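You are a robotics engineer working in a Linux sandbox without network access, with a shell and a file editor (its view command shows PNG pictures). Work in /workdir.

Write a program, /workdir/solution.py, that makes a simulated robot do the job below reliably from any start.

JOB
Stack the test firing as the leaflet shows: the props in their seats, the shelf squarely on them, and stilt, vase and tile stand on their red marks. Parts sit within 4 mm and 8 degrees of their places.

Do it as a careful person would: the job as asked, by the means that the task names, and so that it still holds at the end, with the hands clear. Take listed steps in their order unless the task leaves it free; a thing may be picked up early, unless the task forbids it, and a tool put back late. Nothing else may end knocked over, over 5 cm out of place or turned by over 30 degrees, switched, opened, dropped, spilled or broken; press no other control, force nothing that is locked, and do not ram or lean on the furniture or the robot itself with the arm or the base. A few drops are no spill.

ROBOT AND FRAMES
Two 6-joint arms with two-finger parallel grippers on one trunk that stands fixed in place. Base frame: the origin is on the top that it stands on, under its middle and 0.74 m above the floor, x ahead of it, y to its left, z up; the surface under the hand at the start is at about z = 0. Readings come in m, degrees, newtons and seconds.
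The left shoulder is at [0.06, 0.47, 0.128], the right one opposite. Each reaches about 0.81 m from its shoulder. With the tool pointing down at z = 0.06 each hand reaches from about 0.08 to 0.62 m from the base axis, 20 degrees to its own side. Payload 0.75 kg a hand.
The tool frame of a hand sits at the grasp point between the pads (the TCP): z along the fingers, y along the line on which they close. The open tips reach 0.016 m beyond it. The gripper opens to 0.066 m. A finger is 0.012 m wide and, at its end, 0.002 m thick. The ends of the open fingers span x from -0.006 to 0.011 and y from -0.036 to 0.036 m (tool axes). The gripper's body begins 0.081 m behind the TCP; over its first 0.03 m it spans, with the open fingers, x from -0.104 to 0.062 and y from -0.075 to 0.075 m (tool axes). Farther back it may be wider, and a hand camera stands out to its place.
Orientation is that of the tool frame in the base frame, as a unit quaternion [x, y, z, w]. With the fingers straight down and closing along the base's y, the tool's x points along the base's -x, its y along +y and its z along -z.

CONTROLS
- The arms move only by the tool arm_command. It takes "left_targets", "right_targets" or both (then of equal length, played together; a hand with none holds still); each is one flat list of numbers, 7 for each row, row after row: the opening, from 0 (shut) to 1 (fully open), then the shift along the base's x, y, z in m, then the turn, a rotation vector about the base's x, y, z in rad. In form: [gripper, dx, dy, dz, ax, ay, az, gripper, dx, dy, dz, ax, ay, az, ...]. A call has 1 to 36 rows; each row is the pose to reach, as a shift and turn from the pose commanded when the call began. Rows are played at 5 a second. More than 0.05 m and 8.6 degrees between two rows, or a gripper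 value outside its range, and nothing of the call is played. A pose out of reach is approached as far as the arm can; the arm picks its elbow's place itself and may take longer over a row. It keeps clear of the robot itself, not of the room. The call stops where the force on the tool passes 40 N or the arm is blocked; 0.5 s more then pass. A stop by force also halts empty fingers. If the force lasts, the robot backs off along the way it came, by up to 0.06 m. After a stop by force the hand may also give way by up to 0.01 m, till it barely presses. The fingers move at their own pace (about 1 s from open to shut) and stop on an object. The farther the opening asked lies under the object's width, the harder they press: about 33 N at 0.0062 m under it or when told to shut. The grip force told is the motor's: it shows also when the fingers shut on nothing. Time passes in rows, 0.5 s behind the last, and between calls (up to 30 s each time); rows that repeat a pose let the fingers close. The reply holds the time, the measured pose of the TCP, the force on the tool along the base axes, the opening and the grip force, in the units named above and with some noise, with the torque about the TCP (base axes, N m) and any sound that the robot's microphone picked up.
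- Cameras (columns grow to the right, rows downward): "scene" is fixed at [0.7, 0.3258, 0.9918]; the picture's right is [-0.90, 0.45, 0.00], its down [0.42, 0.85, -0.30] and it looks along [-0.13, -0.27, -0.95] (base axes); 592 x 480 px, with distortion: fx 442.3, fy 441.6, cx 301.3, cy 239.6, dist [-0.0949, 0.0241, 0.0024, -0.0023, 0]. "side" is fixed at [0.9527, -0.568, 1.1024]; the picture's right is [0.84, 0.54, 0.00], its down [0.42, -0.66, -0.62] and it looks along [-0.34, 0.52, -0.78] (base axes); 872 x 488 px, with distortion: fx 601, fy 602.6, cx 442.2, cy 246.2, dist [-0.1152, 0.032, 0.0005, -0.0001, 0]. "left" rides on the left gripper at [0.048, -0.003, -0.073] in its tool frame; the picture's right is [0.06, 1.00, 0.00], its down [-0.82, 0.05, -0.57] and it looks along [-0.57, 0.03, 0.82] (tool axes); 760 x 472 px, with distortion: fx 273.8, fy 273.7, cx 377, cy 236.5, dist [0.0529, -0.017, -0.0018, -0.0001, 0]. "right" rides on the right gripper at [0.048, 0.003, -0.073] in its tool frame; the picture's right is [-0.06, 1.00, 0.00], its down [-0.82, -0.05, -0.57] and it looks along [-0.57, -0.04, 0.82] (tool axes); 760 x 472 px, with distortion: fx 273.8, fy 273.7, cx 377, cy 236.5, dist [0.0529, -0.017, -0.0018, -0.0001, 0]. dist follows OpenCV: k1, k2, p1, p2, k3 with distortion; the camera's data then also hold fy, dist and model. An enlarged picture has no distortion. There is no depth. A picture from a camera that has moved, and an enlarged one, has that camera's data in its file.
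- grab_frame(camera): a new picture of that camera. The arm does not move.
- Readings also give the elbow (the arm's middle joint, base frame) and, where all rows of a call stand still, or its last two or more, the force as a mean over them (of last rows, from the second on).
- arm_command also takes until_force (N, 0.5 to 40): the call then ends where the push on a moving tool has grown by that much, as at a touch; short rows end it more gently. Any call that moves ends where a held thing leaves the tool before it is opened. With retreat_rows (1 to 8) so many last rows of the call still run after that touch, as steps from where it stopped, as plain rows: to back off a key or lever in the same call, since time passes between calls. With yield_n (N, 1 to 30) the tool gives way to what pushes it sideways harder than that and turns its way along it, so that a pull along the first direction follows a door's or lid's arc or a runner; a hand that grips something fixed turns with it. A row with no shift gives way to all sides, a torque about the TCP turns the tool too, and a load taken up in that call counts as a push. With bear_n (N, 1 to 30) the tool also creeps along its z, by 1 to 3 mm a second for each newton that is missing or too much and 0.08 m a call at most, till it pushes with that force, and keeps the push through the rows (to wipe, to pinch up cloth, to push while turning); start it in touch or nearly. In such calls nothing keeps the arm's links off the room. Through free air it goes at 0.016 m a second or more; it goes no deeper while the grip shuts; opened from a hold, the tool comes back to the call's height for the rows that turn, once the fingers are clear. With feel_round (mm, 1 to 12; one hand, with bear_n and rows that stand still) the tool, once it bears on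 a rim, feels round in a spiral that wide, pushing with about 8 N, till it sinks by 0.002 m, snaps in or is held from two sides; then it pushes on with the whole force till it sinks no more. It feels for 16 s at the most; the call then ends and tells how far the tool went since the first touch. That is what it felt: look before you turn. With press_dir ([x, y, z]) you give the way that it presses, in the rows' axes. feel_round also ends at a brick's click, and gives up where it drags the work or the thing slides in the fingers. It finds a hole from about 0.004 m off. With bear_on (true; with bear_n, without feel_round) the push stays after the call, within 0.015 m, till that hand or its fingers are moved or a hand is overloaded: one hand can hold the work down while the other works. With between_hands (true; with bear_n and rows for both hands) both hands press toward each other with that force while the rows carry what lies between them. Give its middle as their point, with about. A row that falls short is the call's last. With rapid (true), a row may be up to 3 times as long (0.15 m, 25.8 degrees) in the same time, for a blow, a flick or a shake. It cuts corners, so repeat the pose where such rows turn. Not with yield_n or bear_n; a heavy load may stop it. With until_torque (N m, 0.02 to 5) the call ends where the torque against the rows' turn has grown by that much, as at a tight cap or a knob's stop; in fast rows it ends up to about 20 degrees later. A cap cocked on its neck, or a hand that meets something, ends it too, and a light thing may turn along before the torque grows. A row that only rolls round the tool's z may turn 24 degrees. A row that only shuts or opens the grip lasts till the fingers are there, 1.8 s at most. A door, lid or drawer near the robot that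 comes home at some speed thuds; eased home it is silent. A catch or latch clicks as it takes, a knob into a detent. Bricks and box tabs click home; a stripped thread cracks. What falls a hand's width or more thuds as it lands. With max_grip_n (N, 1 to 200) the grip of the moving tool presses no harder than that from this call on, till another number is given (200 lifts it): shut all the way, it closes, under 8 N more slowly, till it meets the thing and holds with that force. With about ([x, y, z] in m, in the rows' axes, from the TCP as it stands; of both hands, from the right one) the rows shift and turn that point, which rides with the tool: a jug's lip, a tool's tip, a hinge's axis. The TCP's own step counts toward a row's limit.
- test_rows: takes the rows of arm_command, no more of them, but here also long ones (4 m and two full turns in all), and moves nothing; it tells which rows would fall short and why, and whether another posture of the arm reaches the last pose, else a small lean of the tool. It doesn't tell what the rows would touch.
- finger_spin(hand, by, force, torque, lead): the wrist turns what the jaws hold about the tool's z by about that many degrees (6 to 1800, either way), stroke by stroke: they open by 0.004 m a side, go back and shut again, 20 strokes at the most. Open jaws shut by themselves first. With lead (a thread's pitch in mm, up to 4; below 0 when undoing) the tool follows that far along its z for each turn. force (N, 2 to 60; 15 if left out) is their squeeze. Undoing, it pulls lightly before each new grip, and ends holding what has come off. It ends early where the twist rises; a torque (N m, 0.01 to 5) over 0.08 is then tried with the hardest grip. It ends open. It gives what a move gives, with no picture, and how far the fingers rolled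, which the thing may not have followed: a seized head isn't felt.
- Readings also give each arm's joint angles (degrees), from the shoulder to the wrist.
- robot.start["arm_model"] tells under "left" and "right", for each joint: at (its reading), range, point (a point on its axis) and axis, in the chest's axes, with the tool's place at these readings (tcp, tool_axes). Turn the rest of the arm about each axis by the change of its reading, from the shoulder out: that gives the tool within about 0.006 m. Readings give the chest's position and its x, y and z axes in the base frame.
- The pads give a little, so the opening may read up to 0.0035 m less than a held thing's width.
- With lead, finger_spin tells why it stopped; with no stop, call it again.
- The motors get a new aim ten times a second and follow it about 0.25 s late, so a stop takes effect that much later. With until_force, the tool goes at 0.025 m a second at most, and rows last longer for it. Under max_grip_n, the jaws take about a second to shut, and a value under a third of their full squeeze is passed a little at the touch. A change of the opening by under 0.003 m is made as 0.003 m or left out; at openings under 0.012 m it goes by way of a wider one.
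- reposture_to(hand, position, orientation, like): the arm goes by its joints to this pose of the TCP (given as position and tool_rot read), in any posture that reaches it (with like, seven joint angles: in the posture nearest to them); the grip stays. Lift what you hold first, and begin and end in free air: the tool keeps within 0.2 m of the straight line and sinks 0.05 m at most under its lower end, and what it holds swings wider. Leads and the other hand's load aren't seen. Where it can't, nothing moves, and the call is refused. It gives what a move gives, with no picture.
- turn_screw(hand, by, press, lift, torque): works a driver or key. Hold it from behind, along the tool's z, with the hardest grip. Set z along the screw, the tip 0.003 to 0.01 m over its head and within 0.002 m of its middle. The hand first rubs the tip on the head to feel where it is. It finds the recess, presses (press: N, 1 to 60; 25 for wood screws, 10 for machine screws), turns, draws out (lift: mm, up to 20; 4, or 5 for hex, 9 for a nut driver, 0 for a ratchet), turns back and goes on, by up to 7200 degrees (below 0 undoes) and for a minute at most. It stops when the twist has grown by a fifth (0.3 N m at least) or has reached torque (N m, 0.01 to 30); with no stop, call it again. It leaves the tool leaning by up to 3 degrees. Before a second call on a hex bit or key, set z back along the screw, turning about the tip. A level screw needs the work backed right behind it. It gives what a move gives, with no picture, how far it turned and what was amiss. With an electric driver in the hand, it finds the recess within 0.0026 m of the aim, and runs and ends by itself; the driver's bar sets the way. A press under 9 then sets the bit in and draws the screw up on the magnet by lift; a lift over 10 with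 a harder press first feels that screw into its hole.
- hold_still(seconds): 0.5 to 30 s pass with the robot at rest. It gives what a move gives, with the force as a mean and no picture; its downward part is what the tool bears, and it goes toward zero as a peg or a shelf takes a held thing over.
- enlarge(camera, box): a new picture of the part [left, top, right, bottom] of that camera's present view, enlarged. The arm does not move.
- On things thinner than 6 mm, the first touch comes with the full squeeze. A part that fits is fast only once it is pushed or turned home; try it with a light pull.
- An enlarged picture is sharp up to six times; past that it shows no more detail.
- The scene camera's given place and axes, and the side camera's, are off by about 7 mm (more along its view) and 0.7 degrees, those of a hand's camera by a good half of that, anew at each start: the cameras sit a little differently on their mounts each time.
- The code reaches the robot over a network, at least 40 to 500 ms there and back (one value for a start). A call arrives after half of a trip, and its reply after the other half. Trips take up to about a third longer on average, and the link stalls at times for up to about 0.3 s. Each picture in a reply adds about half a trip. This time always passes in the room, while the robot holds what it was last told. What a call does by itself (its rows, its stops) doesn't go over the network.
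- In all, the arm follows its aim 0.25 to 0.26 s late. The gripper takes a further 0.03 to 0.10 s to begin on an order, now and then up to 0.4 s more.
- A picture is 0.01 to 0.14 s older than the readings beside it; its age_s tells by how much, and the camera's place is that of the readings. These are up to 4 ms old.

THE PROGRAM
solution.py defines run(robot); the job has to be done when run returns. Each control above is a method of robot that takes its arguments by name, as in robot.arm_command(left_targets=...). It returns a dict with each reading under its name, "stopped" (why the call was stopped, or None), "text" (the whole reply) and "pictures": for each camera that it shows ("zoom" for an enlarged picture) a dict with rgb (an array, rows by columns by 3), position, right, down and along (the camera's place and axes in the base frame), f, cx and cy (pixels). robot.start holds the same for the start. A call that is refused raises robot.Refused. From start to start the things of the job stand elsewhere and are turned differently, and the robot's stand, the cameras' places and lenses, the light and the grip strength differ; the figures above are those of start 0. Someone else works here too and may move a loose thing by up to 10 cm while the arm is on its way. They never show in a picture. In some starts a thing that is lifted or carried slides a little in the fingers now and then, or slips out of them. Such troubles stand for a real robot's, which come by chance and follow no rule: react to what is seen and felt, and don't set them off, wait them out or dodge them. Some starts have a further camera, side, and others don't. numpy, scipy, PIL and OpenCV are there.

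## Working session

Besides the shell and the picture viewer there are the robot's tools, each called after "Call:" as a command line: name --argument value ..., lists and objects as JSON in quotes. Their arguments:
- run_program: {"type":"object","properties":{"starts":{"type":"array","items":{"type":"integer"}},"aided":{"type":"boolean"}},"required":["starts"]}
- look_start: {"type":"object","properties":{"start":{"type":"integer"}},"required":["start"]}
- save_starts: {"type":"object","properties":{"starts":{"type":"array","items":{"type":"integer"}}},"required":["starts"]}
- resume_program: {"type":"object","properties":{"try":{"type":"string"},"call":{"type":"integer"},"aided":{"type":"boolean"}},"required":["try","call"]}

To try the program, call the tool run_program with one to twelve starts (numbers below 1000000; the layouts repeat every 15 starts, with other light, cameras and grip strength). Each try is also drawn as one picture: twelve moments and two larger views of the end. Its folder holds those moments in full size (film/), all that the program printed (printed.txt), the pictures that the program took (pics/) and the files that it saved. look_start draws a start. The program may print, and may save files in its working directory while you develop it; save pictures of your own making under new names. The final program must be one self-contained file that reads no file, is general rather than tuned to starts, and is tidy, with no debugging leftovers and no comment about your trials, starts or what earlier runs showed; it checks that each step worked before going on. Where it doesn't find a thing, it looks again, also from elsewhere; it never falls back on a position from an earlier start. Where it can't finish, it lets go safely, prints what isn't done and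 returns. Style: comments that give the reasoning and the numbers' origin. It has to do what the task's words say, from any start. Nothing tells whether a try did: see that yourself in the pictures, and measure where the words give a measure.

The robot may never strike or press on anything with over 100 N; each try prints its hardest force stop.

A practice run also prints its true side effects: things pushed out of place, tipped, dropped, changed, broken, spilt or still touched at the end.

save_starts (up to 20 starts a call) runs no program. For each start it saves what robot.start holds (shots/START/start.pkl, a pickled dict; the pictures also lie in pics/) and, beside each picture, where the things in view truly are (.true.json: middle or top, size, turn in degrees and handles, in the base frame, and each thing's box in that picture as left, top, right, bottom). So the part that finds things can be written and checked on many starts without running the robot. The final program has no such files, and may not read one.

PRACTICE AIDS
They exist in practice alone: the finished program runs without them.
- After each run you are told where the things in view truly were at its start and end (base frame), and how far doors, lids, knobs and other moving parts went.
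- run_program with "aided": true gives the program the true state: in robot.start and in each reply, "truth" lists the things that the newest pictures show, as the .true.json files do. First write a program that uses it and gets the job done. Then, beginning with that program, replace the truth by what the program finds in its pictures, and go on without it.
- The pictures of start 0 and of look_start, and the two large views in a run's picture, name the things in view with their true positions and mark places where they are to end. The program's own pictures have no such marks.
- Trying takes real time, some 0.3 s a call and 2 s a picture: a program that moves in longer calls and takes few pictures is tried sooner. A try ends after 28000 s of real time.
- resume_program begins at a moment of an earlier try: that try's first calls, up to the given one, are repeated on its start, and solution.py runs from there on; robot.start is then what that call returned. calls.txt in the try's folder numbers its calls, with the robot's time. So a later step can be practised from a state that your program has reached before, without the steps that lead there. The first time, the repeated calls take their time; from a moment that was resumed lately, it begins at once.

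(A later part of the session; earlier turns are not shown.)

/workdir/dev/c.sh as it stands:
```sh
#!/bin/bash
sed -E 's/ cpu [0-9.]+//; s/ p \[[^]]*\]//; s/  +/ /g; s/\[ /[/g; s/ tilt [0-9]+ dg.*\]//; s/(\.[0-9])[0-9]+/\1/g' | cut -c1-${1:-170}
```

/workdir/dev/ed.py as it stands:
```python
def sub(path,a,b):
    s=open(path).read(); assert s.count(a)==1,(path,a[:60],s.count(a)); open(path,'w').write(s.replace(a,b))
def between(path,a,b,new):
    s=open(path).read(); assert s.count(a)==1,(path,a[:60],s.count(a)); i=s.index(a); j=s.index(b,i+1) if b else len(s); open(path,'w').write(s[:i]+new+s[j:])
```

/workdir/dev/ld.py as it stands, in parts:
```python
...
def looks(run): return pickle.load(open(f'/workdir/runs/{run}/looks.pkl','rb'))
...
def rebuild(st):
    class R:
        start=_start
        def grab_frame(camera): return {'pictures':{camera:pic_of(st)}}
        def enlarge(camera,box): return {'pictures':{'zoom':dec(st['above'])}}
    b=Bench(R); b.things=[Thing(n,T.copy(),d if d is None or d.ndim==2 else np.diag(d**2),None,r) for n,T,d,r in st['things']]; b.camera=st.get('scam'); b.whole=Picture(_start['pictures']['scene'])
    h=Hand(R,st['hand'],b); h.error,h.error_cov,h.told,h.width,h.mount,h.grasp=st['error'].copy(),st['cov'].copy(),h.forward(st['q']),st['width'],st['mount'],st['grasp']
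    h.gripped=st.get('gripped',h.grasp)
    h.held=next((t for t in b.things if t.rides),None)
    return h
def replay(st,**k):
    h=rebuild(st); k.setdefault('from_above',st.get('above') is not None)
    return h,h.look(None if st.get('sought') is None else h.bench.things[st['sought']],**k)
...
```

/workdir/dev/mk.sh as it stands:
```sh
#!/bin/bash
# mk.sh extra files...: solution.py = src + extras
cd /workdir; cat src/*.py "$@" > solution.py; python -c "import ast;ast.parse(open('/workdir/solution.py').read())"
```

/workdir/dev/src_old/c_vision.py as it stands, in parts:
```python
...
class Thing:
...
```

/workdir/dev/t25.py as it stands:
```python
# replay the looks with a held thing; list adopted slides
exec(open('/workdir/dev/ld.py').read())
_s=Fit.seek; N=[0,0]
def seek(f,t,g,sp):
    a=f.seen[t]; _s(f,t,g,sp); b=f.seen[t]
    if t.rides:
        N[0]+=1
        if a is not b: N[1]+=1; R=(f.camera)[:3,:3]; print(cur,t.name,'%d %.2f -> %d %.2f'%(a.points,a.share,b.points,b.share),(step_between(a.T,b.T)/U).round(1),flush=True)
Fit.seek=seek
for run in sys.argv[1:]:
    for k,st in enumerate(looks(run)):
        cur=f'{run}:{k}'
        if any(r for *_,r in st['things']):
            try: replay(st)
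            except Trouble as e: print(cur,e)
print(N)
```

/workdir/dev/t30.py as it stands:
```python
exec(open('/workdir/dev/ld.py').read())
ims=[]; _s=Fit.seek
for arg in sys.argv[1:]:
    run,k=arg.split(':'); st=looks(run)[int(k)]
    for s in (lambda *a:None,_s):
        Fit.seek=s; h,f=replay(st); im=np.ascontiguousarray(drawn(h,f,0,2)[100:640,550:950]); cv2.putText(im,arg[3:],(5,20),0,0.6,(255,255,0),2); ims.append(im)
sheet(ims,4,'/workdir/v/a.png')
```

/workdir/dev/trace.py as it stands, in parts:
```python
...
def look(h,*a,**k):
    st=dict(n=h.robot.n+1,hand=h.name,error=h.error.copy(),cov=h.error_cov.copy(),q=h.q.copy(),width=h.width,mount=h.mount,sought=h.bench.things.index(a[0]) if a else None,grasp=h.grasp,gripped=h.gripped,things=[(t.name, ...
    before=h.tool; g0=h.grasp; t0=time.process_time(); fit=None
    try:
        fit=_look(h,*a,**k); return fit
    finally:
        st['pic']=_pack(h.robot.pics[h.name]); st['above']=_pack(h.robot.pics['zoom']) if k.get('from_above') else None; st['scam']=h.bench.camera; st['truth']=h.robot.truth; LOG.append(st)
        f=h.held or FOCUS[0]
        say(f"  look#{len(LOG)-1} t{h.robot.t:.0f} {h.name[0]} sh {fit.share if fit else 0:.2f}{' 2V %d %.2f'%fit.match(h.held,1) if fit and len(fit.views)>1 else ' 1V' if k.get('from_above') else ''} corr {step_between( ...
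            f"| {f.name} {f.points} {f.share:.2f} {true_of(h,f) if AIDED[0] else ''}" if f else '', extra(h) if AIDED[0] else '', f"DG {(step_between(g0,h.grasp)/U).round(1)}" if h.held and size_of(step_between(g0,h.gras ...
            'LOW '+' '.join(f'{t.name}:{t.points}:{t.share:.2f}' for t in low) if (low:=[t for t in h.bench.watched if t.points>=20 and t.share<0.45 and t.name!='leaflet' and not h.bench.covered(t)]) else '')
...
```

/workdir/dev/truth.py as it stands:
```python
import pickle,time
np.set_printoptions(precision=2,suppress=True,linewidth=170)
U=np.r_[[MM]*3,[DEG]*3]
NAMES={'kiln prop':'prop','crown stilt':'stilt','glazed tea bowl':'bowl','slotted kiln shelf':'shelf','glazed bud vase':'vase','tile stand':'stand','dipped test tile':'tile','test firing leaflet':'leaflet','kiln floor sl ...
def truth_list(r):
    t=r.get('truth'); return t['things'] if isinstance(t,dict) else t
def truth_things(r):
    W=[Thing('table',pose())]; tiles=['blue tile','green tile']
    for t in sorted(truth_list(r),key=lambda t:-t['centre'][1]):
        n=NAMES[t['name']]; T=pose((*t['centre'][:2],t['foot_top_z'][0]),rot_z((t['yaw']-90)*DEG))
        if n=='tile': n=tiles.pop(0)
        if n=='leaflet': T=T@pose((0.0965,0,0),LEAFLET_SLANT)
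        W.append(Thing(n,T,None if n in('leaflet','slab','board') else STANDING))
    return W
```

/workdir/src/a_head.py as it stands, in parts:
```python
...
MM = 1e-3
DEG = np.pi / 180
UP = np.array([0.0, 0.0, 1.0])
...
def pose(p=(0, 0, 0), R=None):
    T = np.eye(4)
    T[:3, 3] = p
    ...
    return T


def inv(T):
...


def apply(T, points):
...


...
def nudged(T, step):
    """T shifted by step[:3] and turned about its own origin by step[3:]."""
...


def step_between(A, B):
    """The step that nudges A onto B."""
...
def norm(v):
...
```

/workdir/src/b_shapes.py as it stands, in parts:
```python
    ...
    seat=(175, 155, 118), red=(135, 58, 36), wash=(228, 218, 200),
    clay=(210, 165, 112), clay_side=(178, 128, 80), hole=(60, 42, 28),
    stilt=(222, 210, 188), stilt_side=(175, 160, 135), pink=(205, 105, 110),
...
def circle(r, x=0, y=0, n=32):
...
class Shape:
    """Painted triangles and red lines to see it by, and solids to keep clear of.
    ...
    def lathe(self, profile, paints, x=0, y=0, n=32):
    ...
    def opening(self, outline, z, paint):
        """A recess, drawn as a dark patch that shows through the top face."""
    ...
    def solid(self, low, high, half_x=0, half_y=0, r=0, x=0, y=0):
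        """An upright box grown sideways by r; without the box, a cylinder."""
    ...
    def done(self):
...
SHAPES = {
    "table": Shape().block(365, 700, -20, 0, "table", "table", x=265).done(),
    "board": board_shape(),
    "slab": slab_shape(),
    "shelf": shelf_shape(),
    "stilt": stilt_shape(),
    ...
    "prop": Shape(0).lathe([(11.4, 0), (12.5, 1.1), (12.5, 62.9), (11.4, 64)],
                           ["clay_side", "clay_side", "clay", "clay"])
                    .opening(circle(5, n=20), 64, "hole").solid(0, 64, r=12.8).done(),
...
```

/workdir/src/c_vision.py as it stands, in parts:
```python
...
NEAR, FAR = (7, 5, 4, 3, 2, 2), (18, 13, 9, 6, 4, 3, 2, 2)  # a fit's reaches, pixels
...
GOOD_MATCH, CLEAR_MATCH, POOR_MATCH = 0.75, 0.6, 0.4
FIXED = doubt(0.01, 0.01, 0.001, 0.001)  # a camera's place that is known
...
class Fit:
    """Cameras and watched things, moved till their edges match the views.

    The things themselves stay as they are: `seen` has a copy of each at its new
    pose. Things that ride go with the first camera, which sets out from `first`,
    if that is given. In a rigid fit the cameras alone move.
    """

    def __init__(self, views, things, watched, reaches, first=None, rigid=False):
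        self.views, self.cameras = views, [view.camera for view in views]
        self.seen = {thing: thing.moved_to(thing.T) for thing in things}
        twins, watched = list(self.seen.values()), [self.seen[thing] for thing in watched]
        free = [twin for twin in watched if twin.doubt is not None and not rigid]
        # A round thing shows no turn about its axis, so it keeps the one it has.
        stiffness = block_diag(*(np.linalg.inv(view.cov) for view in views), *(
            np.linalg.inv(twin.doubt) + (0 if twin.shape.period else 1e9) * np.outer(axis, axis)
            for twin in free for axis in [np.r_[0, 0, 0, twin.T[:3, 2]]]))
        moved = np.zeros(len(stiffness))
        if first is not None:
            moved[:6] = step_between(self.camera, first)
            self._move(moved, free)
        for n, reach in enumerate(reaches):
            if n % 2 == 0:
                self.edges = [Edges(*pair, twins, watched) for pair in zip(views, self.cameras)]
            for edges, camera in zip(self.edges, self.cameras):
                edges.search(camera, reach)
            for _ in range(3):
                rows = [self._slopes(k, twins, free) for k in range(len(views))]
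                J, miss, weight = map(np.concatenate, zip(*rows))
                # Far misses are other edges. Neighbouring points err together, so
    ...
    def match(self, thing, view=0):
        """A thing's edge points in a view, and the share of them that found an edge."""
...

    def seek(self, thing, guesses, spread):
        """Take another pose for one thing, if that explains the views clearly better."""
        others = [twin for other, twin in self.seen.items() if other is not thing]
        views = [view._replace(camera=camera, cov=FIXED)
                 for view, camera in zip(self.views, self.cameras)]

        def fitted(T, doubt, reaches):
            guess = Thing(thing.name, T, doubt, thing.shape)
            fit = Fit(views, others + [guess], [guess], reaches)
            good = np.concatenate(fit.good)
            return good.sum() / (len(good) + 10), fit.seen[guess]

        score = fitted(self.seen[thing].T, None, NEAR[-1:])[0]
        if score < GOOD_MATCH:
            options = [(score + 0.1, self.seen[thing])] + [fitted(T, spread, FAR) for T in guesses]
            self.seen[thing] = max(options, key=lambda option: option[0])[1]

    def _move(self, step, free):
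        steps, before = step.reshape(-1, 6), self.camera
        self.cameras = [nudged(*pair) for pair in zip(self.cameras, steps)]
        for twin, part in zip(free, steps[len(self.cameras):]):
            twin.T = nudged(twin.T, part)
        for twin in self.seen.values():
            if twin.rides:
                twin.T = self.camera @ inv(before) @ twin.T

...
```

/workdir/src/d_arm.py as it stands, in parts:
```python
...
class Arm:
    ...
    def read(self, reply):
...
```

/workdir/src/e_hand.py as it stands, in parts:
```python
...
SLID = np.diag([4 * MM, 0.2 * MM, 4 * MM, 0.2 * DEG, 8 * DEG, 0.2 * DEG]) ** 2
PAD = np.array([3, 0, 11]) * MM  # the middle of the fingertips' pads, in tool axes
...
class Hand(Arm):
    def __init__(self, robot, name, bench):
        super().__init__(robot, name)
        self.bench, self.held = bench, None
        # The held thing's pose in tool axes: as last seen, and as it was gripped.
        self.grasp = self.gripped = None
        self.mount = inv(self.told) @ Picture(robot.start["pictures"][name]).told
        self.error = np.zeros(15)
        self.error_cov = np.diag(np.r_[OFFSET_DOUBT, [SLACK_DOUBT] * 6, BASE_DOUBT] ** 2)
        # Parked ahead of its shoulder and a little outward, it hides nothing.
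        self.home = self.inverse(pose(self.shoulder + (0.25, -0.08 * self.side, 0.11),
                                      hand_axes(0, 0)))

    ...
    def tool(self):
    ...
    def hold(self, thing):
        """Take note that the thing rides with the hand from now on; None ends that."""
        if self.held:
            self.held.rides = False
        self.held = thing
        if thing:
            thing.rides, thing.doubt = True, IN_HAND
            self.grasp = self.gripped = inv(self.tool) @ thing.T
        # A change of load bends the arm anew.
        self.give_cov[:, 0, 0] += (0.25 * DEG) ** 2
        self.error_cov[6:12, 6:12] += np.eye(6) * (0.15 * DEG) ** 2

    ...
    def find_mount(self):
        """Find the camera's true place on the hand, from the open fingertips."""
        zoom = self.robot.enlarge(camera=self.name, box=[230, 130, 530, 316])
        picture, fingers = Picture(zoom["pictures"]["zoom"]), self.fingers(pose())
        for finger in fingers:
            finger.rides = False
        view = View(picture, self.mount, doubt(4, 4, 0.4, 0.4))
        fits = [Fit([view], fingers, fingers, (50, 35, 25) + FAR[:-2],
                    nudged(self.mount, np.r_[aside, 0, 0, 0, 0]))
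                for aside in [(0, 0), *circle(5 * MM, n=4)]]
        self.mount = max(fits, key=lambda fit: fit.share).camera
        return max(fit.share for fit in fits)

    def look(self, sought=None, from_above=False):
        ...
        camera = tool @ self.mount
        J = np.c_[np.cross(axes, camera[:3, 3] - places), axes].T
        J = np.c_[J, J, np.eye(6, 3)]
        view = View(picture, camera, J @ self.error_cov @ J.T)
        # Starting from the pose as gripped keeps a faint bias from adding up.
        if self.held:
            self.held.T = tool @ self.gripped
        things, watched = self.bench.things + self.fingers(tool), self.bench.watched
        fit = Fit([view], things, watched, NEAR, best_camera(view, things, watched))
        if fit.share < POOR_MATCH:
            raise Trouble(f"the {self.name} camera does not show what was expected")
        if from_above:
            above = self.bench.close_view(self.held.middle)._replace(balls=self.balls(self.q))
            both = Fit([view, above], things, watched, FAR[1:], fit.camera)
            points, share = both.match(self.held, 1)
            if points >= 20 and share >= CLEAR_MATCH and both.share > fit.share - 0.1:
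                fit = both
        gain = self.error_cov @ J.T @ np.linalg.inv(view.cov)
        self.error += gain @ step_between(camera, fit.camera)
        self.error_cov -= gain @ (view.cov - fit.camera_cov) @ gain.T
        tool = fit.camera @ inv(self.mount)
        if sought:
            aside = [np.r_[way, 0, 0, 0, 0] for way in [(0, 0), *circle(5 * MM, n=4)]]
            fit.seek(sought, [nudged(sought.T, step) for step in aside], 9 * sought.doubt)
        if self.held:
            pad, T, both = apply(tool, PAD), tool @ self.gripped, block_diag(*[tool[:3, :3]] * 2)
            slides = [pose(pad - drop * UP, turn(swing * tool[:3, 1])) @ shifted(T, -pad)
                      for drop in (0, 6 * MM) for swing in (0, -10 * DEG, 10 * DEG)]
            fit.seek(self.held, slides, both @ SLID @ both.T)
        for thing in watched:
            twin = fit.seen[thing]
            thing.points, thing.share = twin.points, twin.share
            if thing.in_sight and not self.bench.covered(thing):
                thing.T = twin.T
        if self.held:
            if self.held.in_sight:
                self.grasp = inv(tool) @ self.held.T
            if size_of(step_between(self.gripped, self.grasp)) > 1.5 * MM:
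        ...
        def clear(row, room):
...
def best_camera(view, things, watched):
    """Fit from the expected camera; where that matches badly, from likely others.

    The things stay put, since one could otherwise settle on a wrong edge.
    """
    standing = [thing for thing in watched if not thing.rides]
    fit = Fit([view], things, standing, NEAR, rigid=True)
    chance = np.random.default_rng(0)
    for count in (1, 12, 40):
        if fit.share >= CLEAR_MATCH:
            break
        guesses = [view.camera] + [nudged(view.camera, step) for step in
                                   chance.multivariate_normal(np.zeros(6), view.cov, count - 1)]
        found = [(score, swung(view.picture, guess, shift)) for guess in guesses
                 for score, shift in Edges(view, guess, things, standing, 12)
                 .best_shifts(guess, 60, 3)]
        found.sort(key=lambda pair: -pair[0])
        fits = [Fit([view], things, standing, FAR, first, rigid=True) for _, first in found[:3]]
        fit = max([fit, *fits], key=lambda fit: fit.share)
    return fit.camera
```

View /workdir/v/a.png

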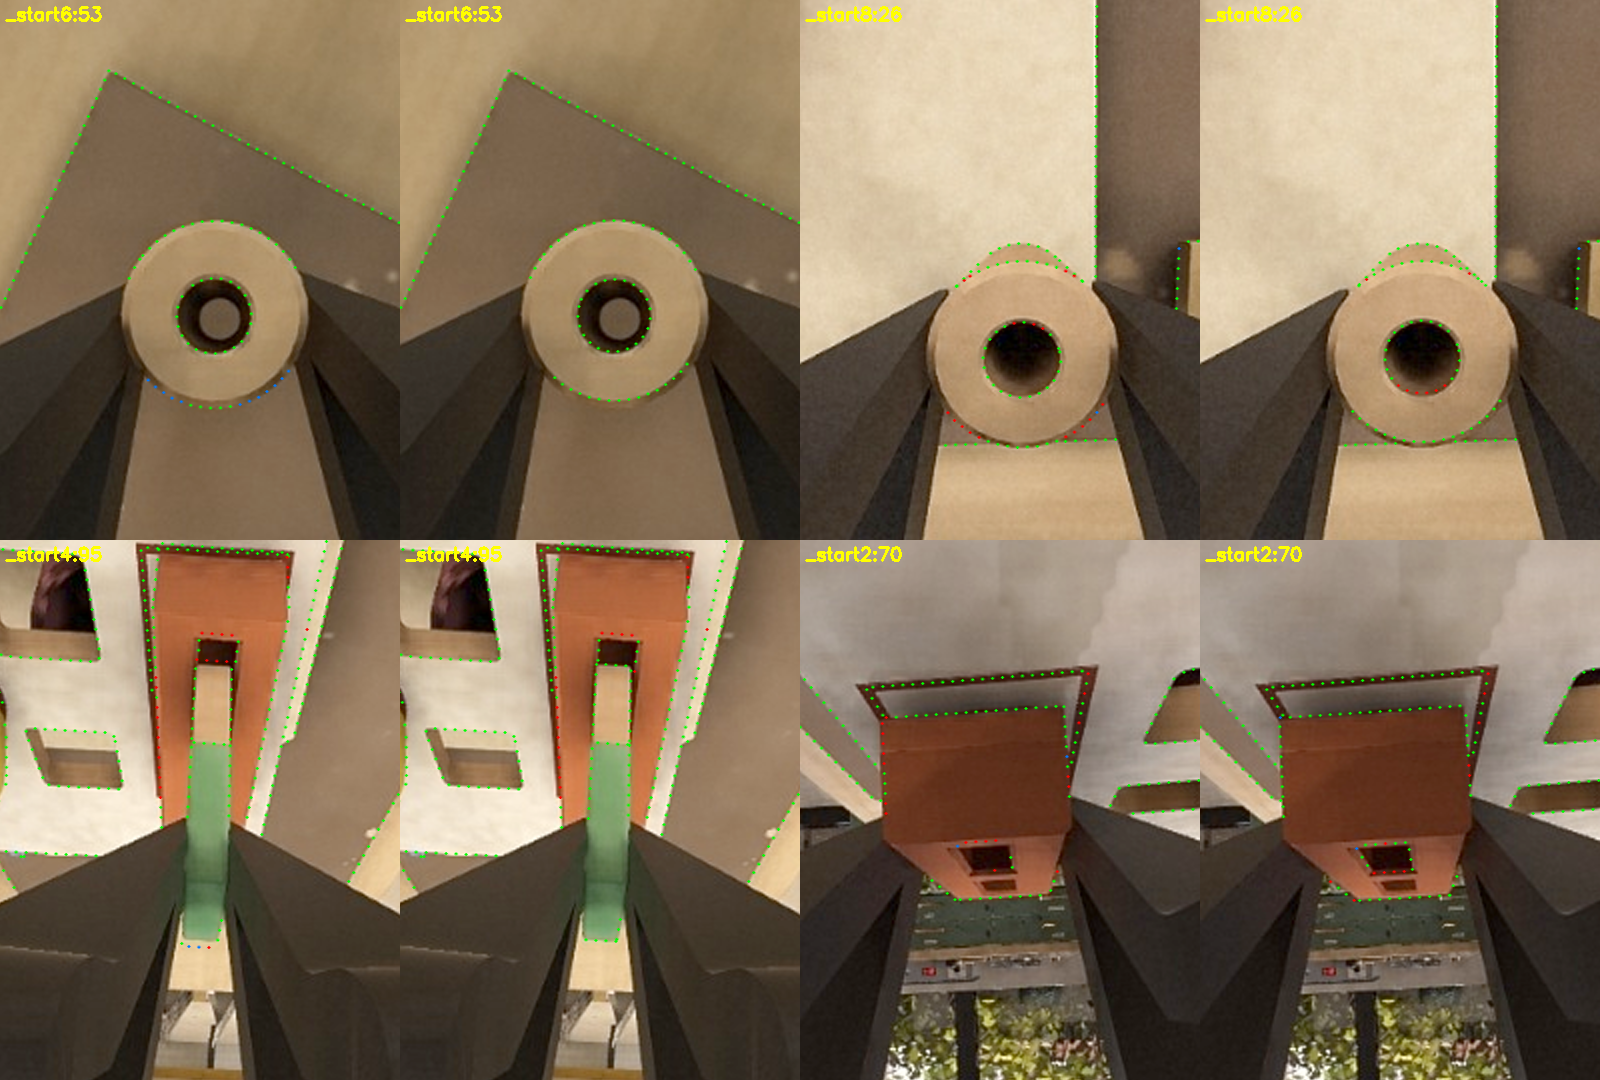

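```bash
cd /workdir; cat > /tmp/e.py <<'E'
exec(open('/workdir/dev/ed.py').read())
V='/workdir/src/c_vision.py'; H='/workdir/src/e_hand.py'
sub(V,'''    pose. Things that ride go with the first camera, which sets out from `first`,
    if that is given. In a rigid fit the cameras alone move.
''','''    pose. Things that ride go with the first camera. `first` holds steps to set out
    with, for the cameras and then the things. In a rigid fit the cameras alone move.
''')
sub(V,"reaches, first=None, rigid=False):","reaches, first=(), rigid=False):")
sub(V,'''        if first is not None:
            moved[:6] = step_between(self.camera, first)
            self._move(moved, free)
''','''        moved[:len(first)] = first
        self._move(moved, free)
''')
between(V,"    def seek(self, thing, guesses, spread):","    def _move(",'''    def seek(self, thing, steps, spread):
        """Fit a thing anew from some steps away; keep a clearly better match."""
        twin = self.seen[thing]
        others = [other for other in self.seen.values() if other is not twin]
        views = [view._replace(camera=camera, cov=FIXED)
                 for view, camera in zip(self.views, self.cameras)]

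        def fitted(step, doubt, reaches):
            guess = Thing(thing.name, twin.T, doubt, thing.shape)
            fit = Fit(views, others + [guess], [guess], reaches, np.r_[[0] * 6 * len(views), step])
            good = np.concatenate(fit.good)
            return good.sum() / (len(good) + 10), fit.seen[guess]

        options = [(fitted([], None, NEAR[-1:])[0] + 0.15, twin)]
        options += [fitted(step, spread, FAR) for step in steps]
        self.seen[thing] = max(options, key=lambda option: option[0])[1]

''')
sub(H,"""                    nudged(self.mount, np.r_[aside, 0, 0, 0, 0]))
""","""                    np.r_[aside, 0, 0, 0, 0])
""")
sub(H,"NEAR, best_camera(view, things, watched))","NEAR, best_camera(view, things, watched))")
sub(H,"both = Fit([view, above], things, watched, FAR[1:], fit.camera)","both = Fit([view, above], things, watched, FAR[1:], step_between(camera, fit.camera))")
between(H,"        if sought:\n","        for thing in watched:",'''        if sought and fit.seen[sought].share < GOOD_MATCH:
            aside = [np.r_[way, 0, 0, 0, 0] for way in [(0, 0), *circle(5 * MM, n=4)]]
            fit.seek(sought, aside, 16 * sought.doubt)
        if self.held and fit.seen[self.held].share < self.grip_share - 0.2:
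            lever, axes = fit.seen[self.held].p - apply(tool, PAD), block_diag(*[tool[:3, :3]] * 2)
            slides = [np.r_[np.cross(swing, lever) - drop * UP, swing] for drop in (0, 6 * MM)
                      for swing in np.outer([0, -8 * DEG, 8 * DEG], tool[:3, 1])]
            fit.seek(self.held, slides, axes @ SLID @ axes.T)
''')
sub(H,"""        self.grasp = self.gripped = None
""","""        self.grasp = self.gripped = None
        self.grip_share = 0.0  # how well it matched then; a slide shows as a drop
""")
sub(H,"""            self.grasp = self.gripped = inv(self.tool) @ thing.T
""","""            self.grasp = self.gripped = inv(self.tool) @ thing.T
            self.grip_share = thing.share
""")
sub(H,'''    """Fit from the expected camera; where that matches badly, from likely others.
''','''    """The step to the true camera, sought from the expected one, then from likely others.
''')
sub(H,"""        fits = [Fit([view], things, standing, FAR, first, rigid=True) for _, first in found[:3]]
""","""        fits = [Fit([view], things, standing, FAR, step_between(view.camera, first), rigid=True)
                for _, first in found[:3]]
""")
sub(H,"    return fit.camera\n","    return step_between(view.camera, fit.camera)\n")
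sub('/workdir/dev/trace.py',"grasp=h.grasp,","grasp=h.grasp,gs=h.grip_share,")
sub('/workdir/dev/ld.py',"    h.gripped=st.get('gripped',h.grasp)\n","    h.gripped=st.get('gripped',h.grasp); h.grip_share=st.get('gs',0.85)\n")
E
python /tmp/e.py; python dev/t25.py 031_start7 030_start{1,3,4} > /tmp/o1 & python dev/t25.py 031_start2 030_start{5,6,7,8} > /tmp/o2; wait; cat /tmp/o1 /tmp/o2; dev/mk.sh dev/truth.py dev/trace.py
```

```text
031_start7:35 prop 78 0.63 -> 79 0.82 [-0.7 -0.6  0.5 -0.4  0.5 -0. ]
030_start1:97 the right camera does not show what was expected
030_start3:57 prop 68 0.59 -> 65 0.78 [-0.5 -1.4 -2.8 -0.9  0.3 -0. ]
030_start3:58 prop 68 0.57 -> 67 0.75 [-0.7 -1.9 -2.8 -1.4  0.5 -0. ]
030_start3:60 prop 68 0.59 -> 67 0.78 [-0.7 -1.8 -2.8 -1.3  0.5 -0. ]
030_start3:61 prop 68 0.57 -> 64 0.75 [-0.4 -0.9 -2.9 -0.5  0.1  0. ]
030_start3:62 prop 68 0.53 -> 67 0.73 [-0.6 -1.7 -2.9 -1.2  0.4 -0. ]
030_start3:63 prop 68 0.54 -> 69 0.83 [-2.8 -7.7 -1.6 -6.9  2.5 -0. ]
[23, 7]
030_start5:26 prop 60 0.62 -> 60 0.85 [ 0.9  0.  -2.6  0.  -0.7  0. ]
030_start6:27 prop 67 0.61 -> 72 0.83 [-0.2 -0.  -6.5 -0.  -1.4 -0. ]
030_start6:47 prop 66 0.59 -> 62 0.77 [-0.6 -0.5 -3.3 -0.1  0.1 -0. ]
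030_start6:85 stand 54 0.57 -> 56 0.84 [ 0.1 -2.1 -1.1 -3.   0.1  0.1]
030_start6:107 blue tile 59 0.64 -> 61 0.97 [ 0.  -4.1  1.6  5.3  0.1 -0. ]
030_start8:27 prop 73 0.63 -> 73 0.88 [-0.  -0.  -2.1  0.  -0.2  0. ]
[21, 6]
```

```bash
cd /workdir; for k in 27 85 107; do grep -B5 -A3 "look#$k " runs/030_start6/trace.txt | sed -E 's/ cpu [0-9.]+//; s/corr \[[^]]*\]//; s/  +/ /g; s/\[ /[/g; s/LOW.*//' | cut -c1-200; echo; done; python dev/t30.py 030_start6:{27,85,107} 030_start3:63
```

```text
 look#25 t198 r sh 0.92 | prop 91 0.66 p [541.54 -80.89 12. ] lean 0.0 est-true [0.54 0.11 -0. ] yaw -0.0 tilt 1 
 slide [0. 0. 22.] miss [-0.8 -0.7 -2.5 -0.2 0.2 -0.1] Fz -4.2
 look#26 t201 r sh 0.92 | prop 88 0.74 p [540.82 -81.62 30.97] lean 0.4 est-true [0.98 -0.43 -0.03] yaw -0.0 tilt 1 dg [0.03 -0.03 0.16 0.01 -0.19 0. ] 
 PUT call 89
 travel right [65.25 38.94 54.38 -19.71 74.31 -108.38] miss [0.31 -1.01 0.55 0.03 0.01 0.03] w 24.3 F [1. 1.7 1.4]
 look#27 t219 r sh 0.90 | prop 87 0.78 p [376.82 11.49 58.83] lean 1.2 est-true [-0.87 -0.61 -7.17] yaw -0.0 tilt 1 dg [-2.71 -0.25 6.09 0. 1.47 0.02] 
 slide [1.8 1.1 -9.7] miss [0.9 0.1 0. -0.1 -0. 0. ] Fz -3.4
 look#28 t222 r sh 0.89 | prop 87 0.74 p [378.03 12.95 49.03] lean 0.1 est-true [-0.96 -0. -6.97] yaw 0.0 tilt 2 dg [-0.02 0.02 0.05 -0.02 0. -0.01] 
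 slide [-0.8 -0.6 -9.5] miss [-1. -0.6 -1.5 -0.2 0.3 -0.1] Fz 0.9

 look#83 t578 r sh 0.87 | stand 73 0.74 p [473.02 93.68 133.49] lean 1.1 est-true [-0.03 1.51 -0.51] yaw 0.1 tilt 1 dg [-0.96 -0.12 1.85 0.61 -0.79 0.3 ] 
 slide [2.2 -2.1 -14.1] miss [0.3 -1. -1.3 -0.3 -0.4 0.3] Fz 0.1
 look#84 t581 r sh 0.89 | stand 76 0.79 p [474.9 88.45 117.98] lean 0.8 est-true [-0.11 -0.42 -0.02] yaw 1.6 tilt 1 dg [0.87 0.36 -1.73 -0.94 0.5 -0.39] 
 slide [-0.2 2.2 8.9] miss [-0.8 0.3 -5.5 -0.6 0.5 -0. ] Fz -1.3
 slide [0.7 -0.5 -2.7] miss [-0.3 -0.2 -2.3 -0.5 0.4 0. ] Fz 0.2
 look#85 t586 r sh 0.89 | stand 74 0.82 p [475.03 90.4 115.4 ] lean 3.5 est-true [0.12 -0.05 0.39] yaw 0.7 tilt 3 dg [1.02 -0.17 0.38 0.36 3.03 0.42] 
 slide [0.3 -0.6 10.6] miss [0.9 -0.9 -2.5 -0.1 0.3 -0.3] Fz -0.1
 slide [-0.9 0.9 -5.5] miss [-0.1 0.1 1.4 -0. 0.2 -0. ] Fz 3.1
 look#86 t590 r sh 0.93 | stand 74 0.86 p [474.98 90.94 120.41] lean 0.3 est-true [0.01 -0.03 0.41] yaw 1.3 tilt 0 dg [-0.03 -0.01 0.02 -0.04 0.02 0.04] 

 look#105 t723 r sh 0.78 | blue tile 63 0.57 p [370.52 -59.99 17. ] lean 0.0 est-true [-0.48 -0.99 0. ] yaw 0.0 tilt 1 
 slide [0. 0. 22.] miss [0.2 -0.2 -0.4 -0.2 -0.1 -0. ] Fz -3.9
 look#106 t726 r sh 0.82 | blue tile 79 0.80 p [370.95 -60.12 38.77] lean 0.1 est-true [-0.06 -0.08 -0.23] yaw -0.1 tilt 1 dg [-0.08 -0.15 -0.07 -0.16 -0.07 0.12] 
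 PUT call 343
 travel right [43.12 45.6 40.65 39.87 57.6 -54.12] miss [-2.17 2.05 1.89 0.47 0.03 0.5 ] w 5.7 F [-9.4 -9. -3.4]
 look#107 t733 r sh 0.85 | blue tile 83 0.80 p [476.78 71.25 140.16] lean 2.8 est-true [-0.23 -1.96 2.13] yaw 0.0 tilt 2 dg [1.89 -0.21 -1.36 0.07 -2.21 -0.36] 
 slide [2.1 2.1 -2.8] miss [-1.9 1.7 1.5 0.5 0.3 0.1] Fz -3.5
 look#108 t736 r sh 0.88 | blue tile 83 0.78 p [477.15 72.51 138. ] lean 0.5 est-true [0.22 -1.7 2. ] yaw 0.6 tilt 4 dg [-0.03 -0. -0.07 0.05 -0.11 -0.06] 
 slide [2.1 -0.5 7.1] miss [-1.4 0.6 0.7 0.2 0.1 -0.2] Fz -3.2
```

View /workdir/v/a.png

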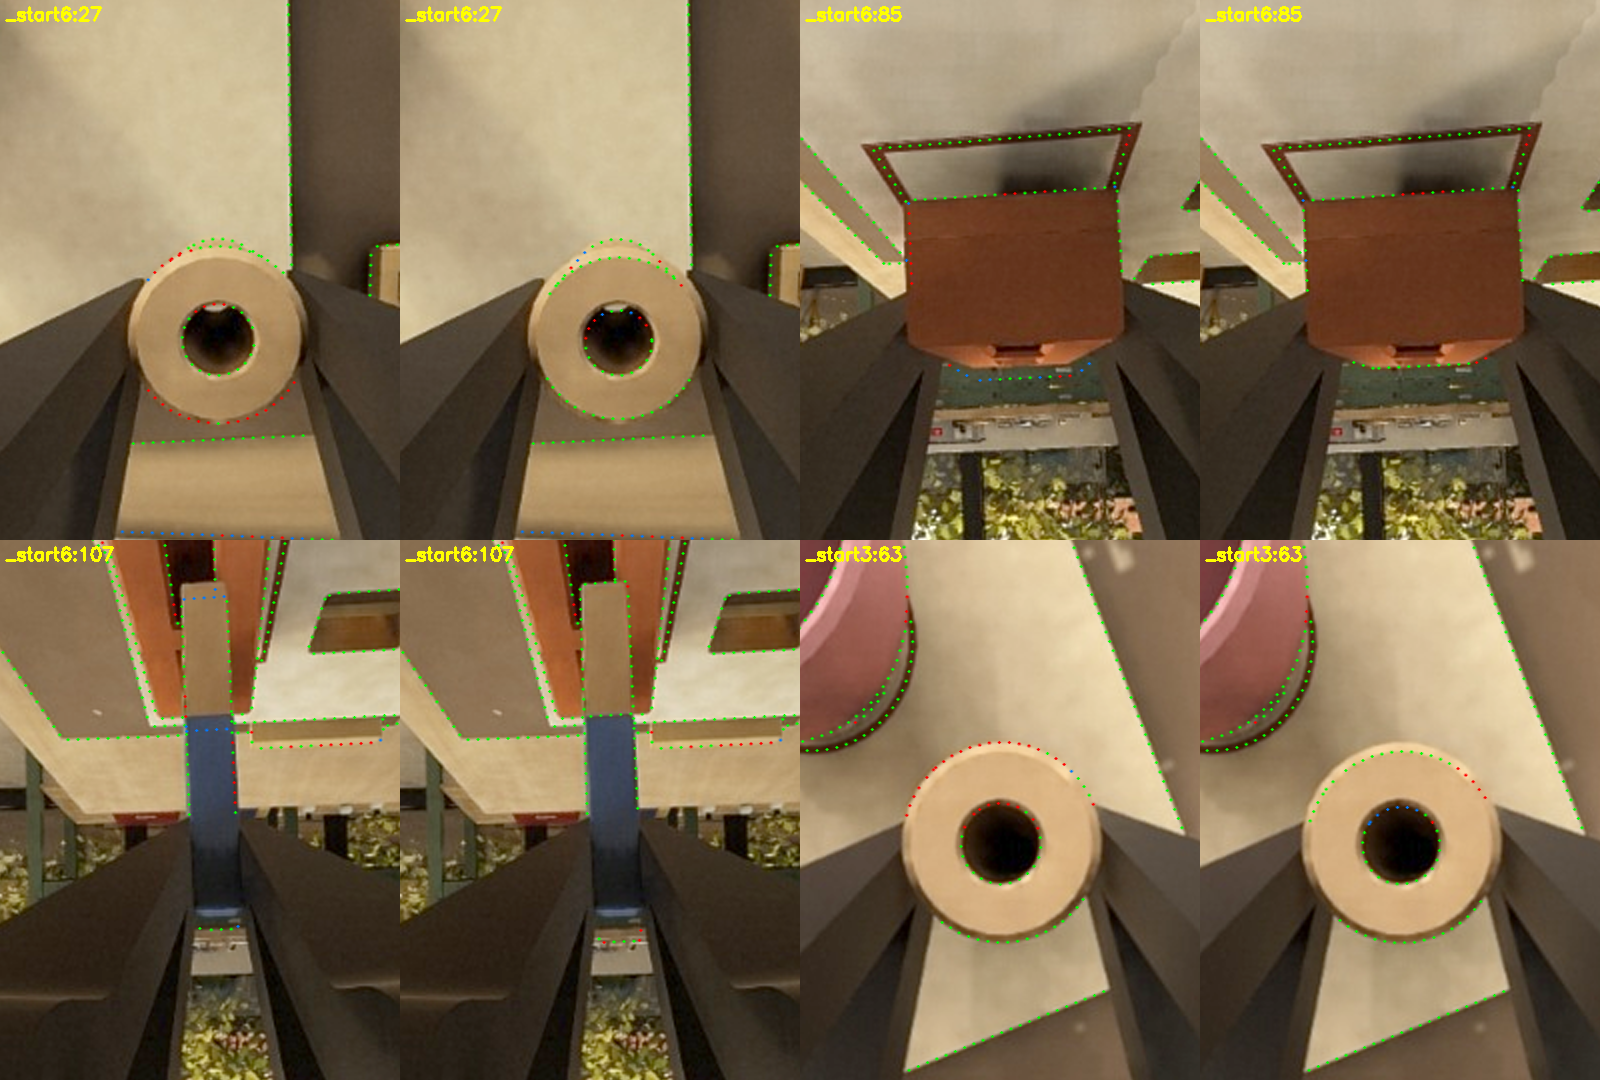

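```bash
cd /workdir; cat > dev/t31.py <<'E'
# prop model variants: errors against the truth while a prop is held or sought
exec(open('/workdir/dev/ld.py').read())
def mk(paints,hole=5,ring=None,r=11.4):
    s=Shape(0).lathe([(r,0),(12.5,12.5-r),(12.5,51.5+r),(r,64)],paints)
    if ring: s.opening(circle(ring,n=20),64,'wood'); s.lifts[-18:]=[2*MM]*18
    return s.opening(circle(hole,n=20),64 if not ring else 63.4,'hole').solid(0,64,r=12.8).done()
V=dict(old=mk(["clay_side","clay_side","clay","clay"]),cham=mk(["clay_side","clay_side","wood","clay"]),inner=mk(["clay_side","clay_side","clay_side","clay"]),
  cham2=mk(["clay_side","clay_side","wood","clay"],5,5.9))
_s=Fit.seek; AD=[]
def seek(f,t,g,sp):
    a=f.seen[t]; _s(f,t,g,sp)
    if t.rides and a is not f.seen[t]: AD.append(norm(a.p-f.seen[t].p)/MM)
Fit.seek=seek
L=[st for run in ('030_start3','030_start5','030_start6','030_start8') for st in looks(run) if any(n=='prop' and r for n,_,_,r in st['things'])][::2]
for name in sys.argv[1:]:
    SHAPES['prop']=V[name]; E=[]; AD.clear(); sh=[]
    for st in L:
        h,f=replay({**st,'gs':2}); t=h.held; c=min((x['centre'] for x in st['truth'] if x['name']=='kiln prop'),key=lambda c:norm(t.middle-c)); E.append((t.middle-c)/MM); sh.append(t.share)
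    E=np.array(E); print(name,len(E),'rms',np.sqrt((E**2).mean(0)),'share %.2f min %.2f'%(np.mean(sh),np.min(sh)),'adopted',np.round(AD,1),flush=True)
E
python dev/t31.py old cham > /tmp/o1 & python dev/t31.py inner cham2 > /tmp/o2; wait; cat /tmp/o1 /tmp/o2
```

```text
old 37 rms [0.52 0.61 2.13] share 0.80 min 0.61 adopted [1.8 3.5 3.4 3.4 2.6 2.7 6.5 3.4 2. ]
cham 37 rms [0.45 0.4  0.52] share 0.78 min 0.60 adopted [5.9]
inner 37 rms [0.46 0.4  0.53] share 0.79 min 0.65 adopted [5.9]
cham2 37 rms [0.45 0.41 0.52] share 0.72 min 0.53 adopted [5.9]
```

```bash
cd /workdir; python - <<'E'
exec(open('/workdir/dev/ed.py').read())
sub('/workdir/src/b_shapes.py','''["clay_side", "clay_side", "clay", "clay"])''','''["clay_side"] * 3 + ["clay"])''')
E
dev/mk.sh dev/truth.py dev/trace.py
cat > dev/sum.py <<'E'
# summary of runs: true end errors (from the last survey's truth where aided), troubles, tries
import sys,re,glob,pickle,numpy as np
for d in sorted(sum((glob.glob(f'/workdir/runs/{a}*') for a in sys.argv[1:]),[]),key=lambda s:(s[:17],int(s.split('start')[1]))):
    try: T=open(d+'/trace.txt').read()
    except: continue
    parts=re.split(r'(?=CARRY )',T)[1:]; out=[]
    for p in parts:
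        m=re.match(r'CARRY (\w+)(?: tile)? (\w)\w+ cost \S+ tilt (\S+)',p); put=p.split(' PUT')[1] if ' PUT' in p else ''
        out.append(f"{m[1][:5]}{m[2].upper()}{m[3]}:{len(re.findall('look#',put))}"+('v' if ' 2V' in put else '')+('!' if 'TROUBLE' in p else '')+('D' if 'DG' in p else ''))
    print(d.split('/')[-1],' '.join(out))
    for l in re.findall(r'(?:TROUBLE|STOPPED|TRUE-MOVE).*',T): print('    ',l[:150])
E
```

```text
(no output)
```

Call:
run_program --starts '[0,1,3,4,6,10]' --aided true

```text
start 0: the program ran to its end; ended at 740 s after 411 calls; force stops 0; side effects: none; picture: runs/032_start0/film.png
truly, at the start (base frame, m): kiln prop middle [0.54, -0.205, 0.044], turned 90.0 degrees; kiln prop middle [0.528, -0.143, 0.044], turned 90.0 degrees; kiln prop middle [0.54, -0.081, 0.044], turned 90.0 degrees; crown stilt middle [0.54, 0.25, 0.019], turned 90.0 degrees; glazed tea bowl middle [0.54, 0.345, 0.03], turned 90.0 degrees; slotted kiln shelf middle [0.4, 0.325, 0.047], turned 90.0 degrees; glazed bud vase middle [0.385, -0.2, 0.047], turned 90.0 degrees; tile stand middle [0.457, -0.11, 0.021], turned 90.0 degrees; dipped test tile middle [0.37, -0.06, 0.042], turned 90.0 degrees; dipped test tile middle [0.37, -0.12, 0.042], turned 90.0 degrees; test firing leaflet middle [0.181, 0.025, 0.133], turned 89.0 degrees; kiln floor slab middle [0.435, 0.09, 0.027], turned 90.0 degrees; kiln ware board middle [0.455, 0.09, 0.021], turned 90.0 degrees
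truly, at the end (base frame, m): kiln prop middle [0.478, 0.028, 0.07], turned 140.0 degrees; kiln prop middle [0.388, 0.09, 0.07], turned 150.0 degrees; kiln prop middle [0.478, 0.151, 0.07], turned 22.0 degrees; crown stilt middle [0.453, 0.089, 0.049], turned -149.0 degrees; glazed tea bowl middle [0.454, 0.088, 0.074], turned -109.0 degrees; slotted kiln shelf middle [0.435, 0.089, 0.107], turned 90.0 degrees; glazed bud vase middle [0.399, 0.09, 0.147], turned 130.0 degrees; tile stand middle [0.475, 0.088, 0.121], turned 90.0 degrees; dipped test tile middle [0.475, 0.07, 0.142], turned 90.0 degrees; dipped test tile middle [0.475, 0.106, 0.142], turned 91.0 degrees
left: []
looks 98 real 481 cpu 89

start 1: the program ran to its end; ended at 827 s after 390 calls; force stops 0; side effects: none; picture: runs/032_start1/film.png
truly, at the start (base frame, m): kiln prop middle [0.54, -0.205, 0.044], turned 90.0 degrees; kiln prop middle [0.528, -0.143, 0.044], turned 90.0 degrees; kiln prop middle [0.54, -0.081, 0.044], turned 90.0 degrees; crown stilt middle [0.54, 0.25, 0.019], turned 90.0 degrees; glazed tea bowl middle [0.54, 0.345, 0.03], turned 90.0 degrees; slotted kiln shelf middle [0.4, 0.325, 0.047], turned 90.0 degrees; glazed bud vase middle [0.385, -0.2, 0.047], turned 90.0 degrees; tile stand middle [0.457, -0.11, 0.021], turned 90.0 degrees; dipped test tile middle [0.37, -0.06, 0.042], turned 90.0 degrees; dipped test tile middle [0.37, -0.12, 0.042], turned 90.0 degrees; test firing leaflet middle [0.19, 0.134, 0.133], turned 88.0 degrees; kiln floor slab middle [0.435, 0.09, 0.027], turned 90.0 degrees; kiln ware board middle [0.455, 0.09, 0.021], turned 90.0 degrees
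truly, at the end (base frame, m): kiln prop middle [0.389, 0.09, 0.07], turned 150.0 degrees; kiln prop middle [0.478, 0.028, 0.07], turned 140.0 degrees; kiln prop middle [0.477, 0.152, 0.07], turned -60.0 degrees; crown stilt middle [0.454, 0.09, 0.049], turned -31.0 degrees; glazed tea bowl middle [0.455, 0.09, 0.074], turned 169.0 degrees; slotted kiln shelf middle [0.437, 0.09, 0.107], turned 90.0 degrees; glazed bud vase middle [0.401, 0.09, 0.147], turned 130.0 degrees; tile stand middle [0.477, 0.09, 0.121], turned 90.0 degrees; dipped test tile middle [0.476, 0.072, 0.142], turned 89.0 degrees; dipped test tile middle [0.476, 0.109, 0.142], turned 89.0 degrees
left: []
looks 94 real 485 cpu 86

start 3: the program ran to its end; ended at 803 s after 373 calls; force stops 0; side effects: none; picture: runs/032_start3/film.png
truly, at the start (base frame, m): kiln prop middle [0.54, -0.205, 0.044], turned 90.0 degrees; kiln prop middle [0.528, -0.143, 0.044], turned 90.0 degrees; kiln prop middle [0.54, -0.081, 0.044], turned 90.0 degrees; crown stilt middle [0.54, 0.25, 0.019], turned 90.0 degrees; glazed tea bowl middle [0.54, 0.345, 0.03], turned 90.0 degrees; slotted kiln shelf middle [0.4, 0.325, 0.047], turned 90.0 degrees; glazed bud vase middle [0.385, -0.2, 0.047], turned 90.0 degrees; tile stand middle [0.457, -0.11, 0.021], turned 90.0 degrees; dipped test tile middle [0.37, -0.06, 0.042], turned 90.0 degrees; dipped test tile middle [0.37, -0.12, 0.042], turned 90.0 degrees; test firing leaflet middle [0.167, 0.009, 0.133], turned 89.0 degrees; kiln floor slab middle [0.435, 0.09, 0.027], turned 90.0 degrees; kiln ware board middle [0.455, 0.09, 0.021], turned 90.0 degrees
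truly, at the end (base frame, m): kiln prop middle [0.477, 0.028, 0.07], turned 140.0 degrees; kiln prop middle [0.388, 0.089, 0.07], turned 150.0 degrees; kiln prop middle [0.477, 0.152, 0.07], turned 50.0 degrees; crown stilt middle [0.454, 0.09, 0.049], turned -150.0 degrees; glazed tea bowl middle [0.455, 0.089, 0.074], turned -110.0 degrees; slotted kiln shelf middle [0.435, 0.088, 0.107], turned 90.0 degrees; glazed bud vase middle [0.399, 0.089, 0.147], turned 130.0 degrees; tile stand middle [0.475, 0.087, 0.121], turned 91.0 degrees; dipped test tile middle [0.475, 0.07, 0.142], turned 90.0 degrees; dipped test tile middle [0.475, 0.105, 0.142], turned 90.0 degrees
left: []
looks 92 real 477 cpu 83

start 4: the program ran to its end; ended at 1104 s after 531 calls; force stops 0; side effects: none; picture: runs/032_start4/film.png
truly, at the start (base frame, m): kiln prop middle [0.54, -0.205, 0.044], turned 90.0 degrees; kiln prop middle [0.528, -0.143, 0.044], turned 90.0 degrees; kiln prop middle [0.54, -0.081, 0.044], turned 90.0 degrees; crown stilt middle [0.54, 0.25, 0.019], turned 90.0 degrees; glazed tea bowl middle [0.54, 0.345, 0.03], turned 90.0 degrees; slotted kiln shelf middle [0.4, 0.325, 0.047], turned 90.0 degrees; glazed bud vase middle [0.385, -0.2, 0.047], turned 90.0 degrees; tile stand middle [0.457, -0.11, 0.021], turned 90.0 degrees; dipped test tile middle [0.37, -0.06, 0.042], turned 90.0 degrees; dipped test tile middle [0.37, -0.12, 0.042], turned 90.0 degrees; test firing leaflet middle [0.181, 0.018, 0.133], turned 94.0 degrees; kiln floor slab middle [0.435, 0.09, 0.027], turned 90.0 degrees; kiln ware board middle [0.455, 0.09, 0.021], turned 90.0 degrees
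truly, at the end (base frame, m): kiln prop middle [0.388, 0.09, 0.07], turned 78.0 degrees; kiln prop middle [0.478, 0.027, 0.07], turned -160.0 degrees; kiln prop middle [0.478, 0.151, 0.07], turned 5.0 degrees; crown stilt middle [0.454, 0.09, 0.049], turned -150.0 degrees; glazed tea bowl middle [0.454, 0.089, 0.074], turned -111.0 degrees; slotted kiln shelf middle [0.436, 0.09, 0.107], turned 90.0 degrees; glazed bud vase middle [0.399, 0.09, 0.147], turned 40.0 degrees; tile stand middle [0.477, 0.09, 0.121], turned 91.0 degrees; dipped test tile middle [0.477, 0.072, 0.142], turned 90.0 degrees; dipped test tile middle [0.477, 0.108, 0.142], turned 91.0 degrees
the prop does not go to its place
left: []
looks 117 real 647 cpu 99

start 6: the program ran to its end; ended at 782 s after 369 calls; force stops 0; side effects: none; picture: runs/032_start6/film.png
truly, at the start (base frame, m): kiln prop middle [0.54, -0.205, 0.044], turned 90.0 degrees; kiln prop middle [0.528, -0.143, 0.044], turned 90.0 degrees; kiln prop middle [0.54, -0.081, 0.044], turned 90.0 degrees; crown stilt middle [0.54, 0.25, 0.019], turned 90.0 degrees; glazed tea bowl middle [0.54, 0.345, 0.03], turned 90.0 degrees; slotted kiln shelf middle [0.4, 0.325, 0.047], turned 90.0 degrees; glazed bud vase middle [0.385, -0.2, 0.047], turned 90.0 degrees; tile stand middle [0.457, -0.11, 0.021], turned 90.0 degrees; dipped test tile middle [0.37, -0.06, 0.042], turned 90.0 degrees; dipped test tile middle [0.37, -0.12, 0.042], turned 90.0 degrees; test firing leaflet middle [0.174, 0.041, 0.133], turned 85.0 degrees; kiln floor slab middle [0.435, 0.09, 0.027], turned 90.0 degrees; kiln ware board middle [0.455, 0.09, 0.021], turned 90.0 degrees
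truly, at the end (base frame, m): kiln prop middle [0.456, 0.002, 0.054], turned 143.0 degrees; kiln prop middle [0.388, 0.09, 0.07], turned 176.0 degrees; kiln prop middle [0.477, 0.152, 0.07], turned 66.0 degrees; crown stilt middle [0.452, 0.089, 0.049], turned -159.0 degrees; glazed tea bowl middle [0.453, 0.089, 0.074], turned -110.0 degrees; slotted kiln shelf middle [0.4, 0.325, 0.047], turned 90.0 degrees; glazed bud vase middle [0.385, -0.2, 0.047], turned 90.0 degrees; tile stand middle [0.457, -0.11, 0.021], turned 90.0 degrees; dipped test tile middle [0.37, -0.06, 0.042], turned 90.0 degrees; dipped test tile middle [0.37, -0.12, 0.042], turned 90.0 degrees
the right arm stopped: stopped in row 6 (right hand): the held thing left the tool; the commanded pose is now the measured one
neither hand can bring the prop to its place
neither hand can bring the prop to its place
neither hand can bring the prop to its place
neither hand can bring the prop to its place
neither hand can bring the prop to its place
neither hand can bring the prop to its place
neither hand can bring the prop to its place
neither hand can bring the prop to its place
neither hand can bring the prop to its place
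neither hand can bring the prop to its place
neither hand can bring the prop to its place
left: ['prop', 'shelf', 'vase', 'stand', 'green tile', 'blue tile']
looks 64 real 574 cpu 214

start 10: the program ran to its end; ended at 816 s after 383 calls; force stops 0; side effects: none; picture: runs/032_start10/film.png
truly, at the start (base frame, m): kiln prop middle [0.54, -0.305, 0.044], turned 90.0 degrees; kiln prop middle [0.528, -0.243, 0.044], turned 90.0 degrees; kiln prop middle [0.54, -0.181, 0.044], turned 90.0 degrees; crown stilt middle [0.54, 0.15, 0.019], turned 90.0 degrees; glazed tea bowl middle [0.54, 0.245, 0.03], turned 90.0 degrees; slotted kiln shelf middle [0.4, 0.225, 0.047], turned 90.0 degrees; glazed bud vase middle [0.385, -0.3, 0.047], turned 90.0 degrees; tile stand middle [0.457, -0.21, 0.021], turned 90.0 degrees; dipped test tile middle [0.37, -0.16, 0.042], turned 90.0 degrees; dipped test tile middle [0.37, -0.22, 0.042], turned 90.0 degrees; test firing leaflet middle [0.186, 0.094, 0.133], turned 92.0 degrees; kiln floor slab middle [0.435, -0.01, 0.027], turned 90.0 degrees; kiln ware board middle [0.455, -0.01, 0.021], turned 90.0 degrees
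truly, at the end (base frame, m): kiln prop middle [0.388, -0.01, 0.07], turned -137.0 degrees; kiln prop middle [0.477, 0.052, 0.07], turned 130.0 degrees; kiln prop middle [0.477, -0.072, 0.07], turned -171.0 degrees; crown stilt middle [0.454, -0.011, 0.049], turned 91.0 degrees; glazed tea bowl middle [0.454, -0.012, 0.074], turned 141.0 degrees; slotted kiln shelf middle [0.437, -0.01, 0.107], turned 90.0 degrees; glazed bud vase middle [0.4, -0.009, 0.147], turned -80.0 degrees; tile stand middle [0.476, -0.01, 0.121], turned 90.0 degrees; dipped test tile middle [0.476, -0.028, 0.142], turned 90.0 degrees; dipped test tile middle [0.475, 0.007, 0.142], turned 89.0 degrees
the stand is not where it was
left: []
looks 86 real 487 cpu 91
```

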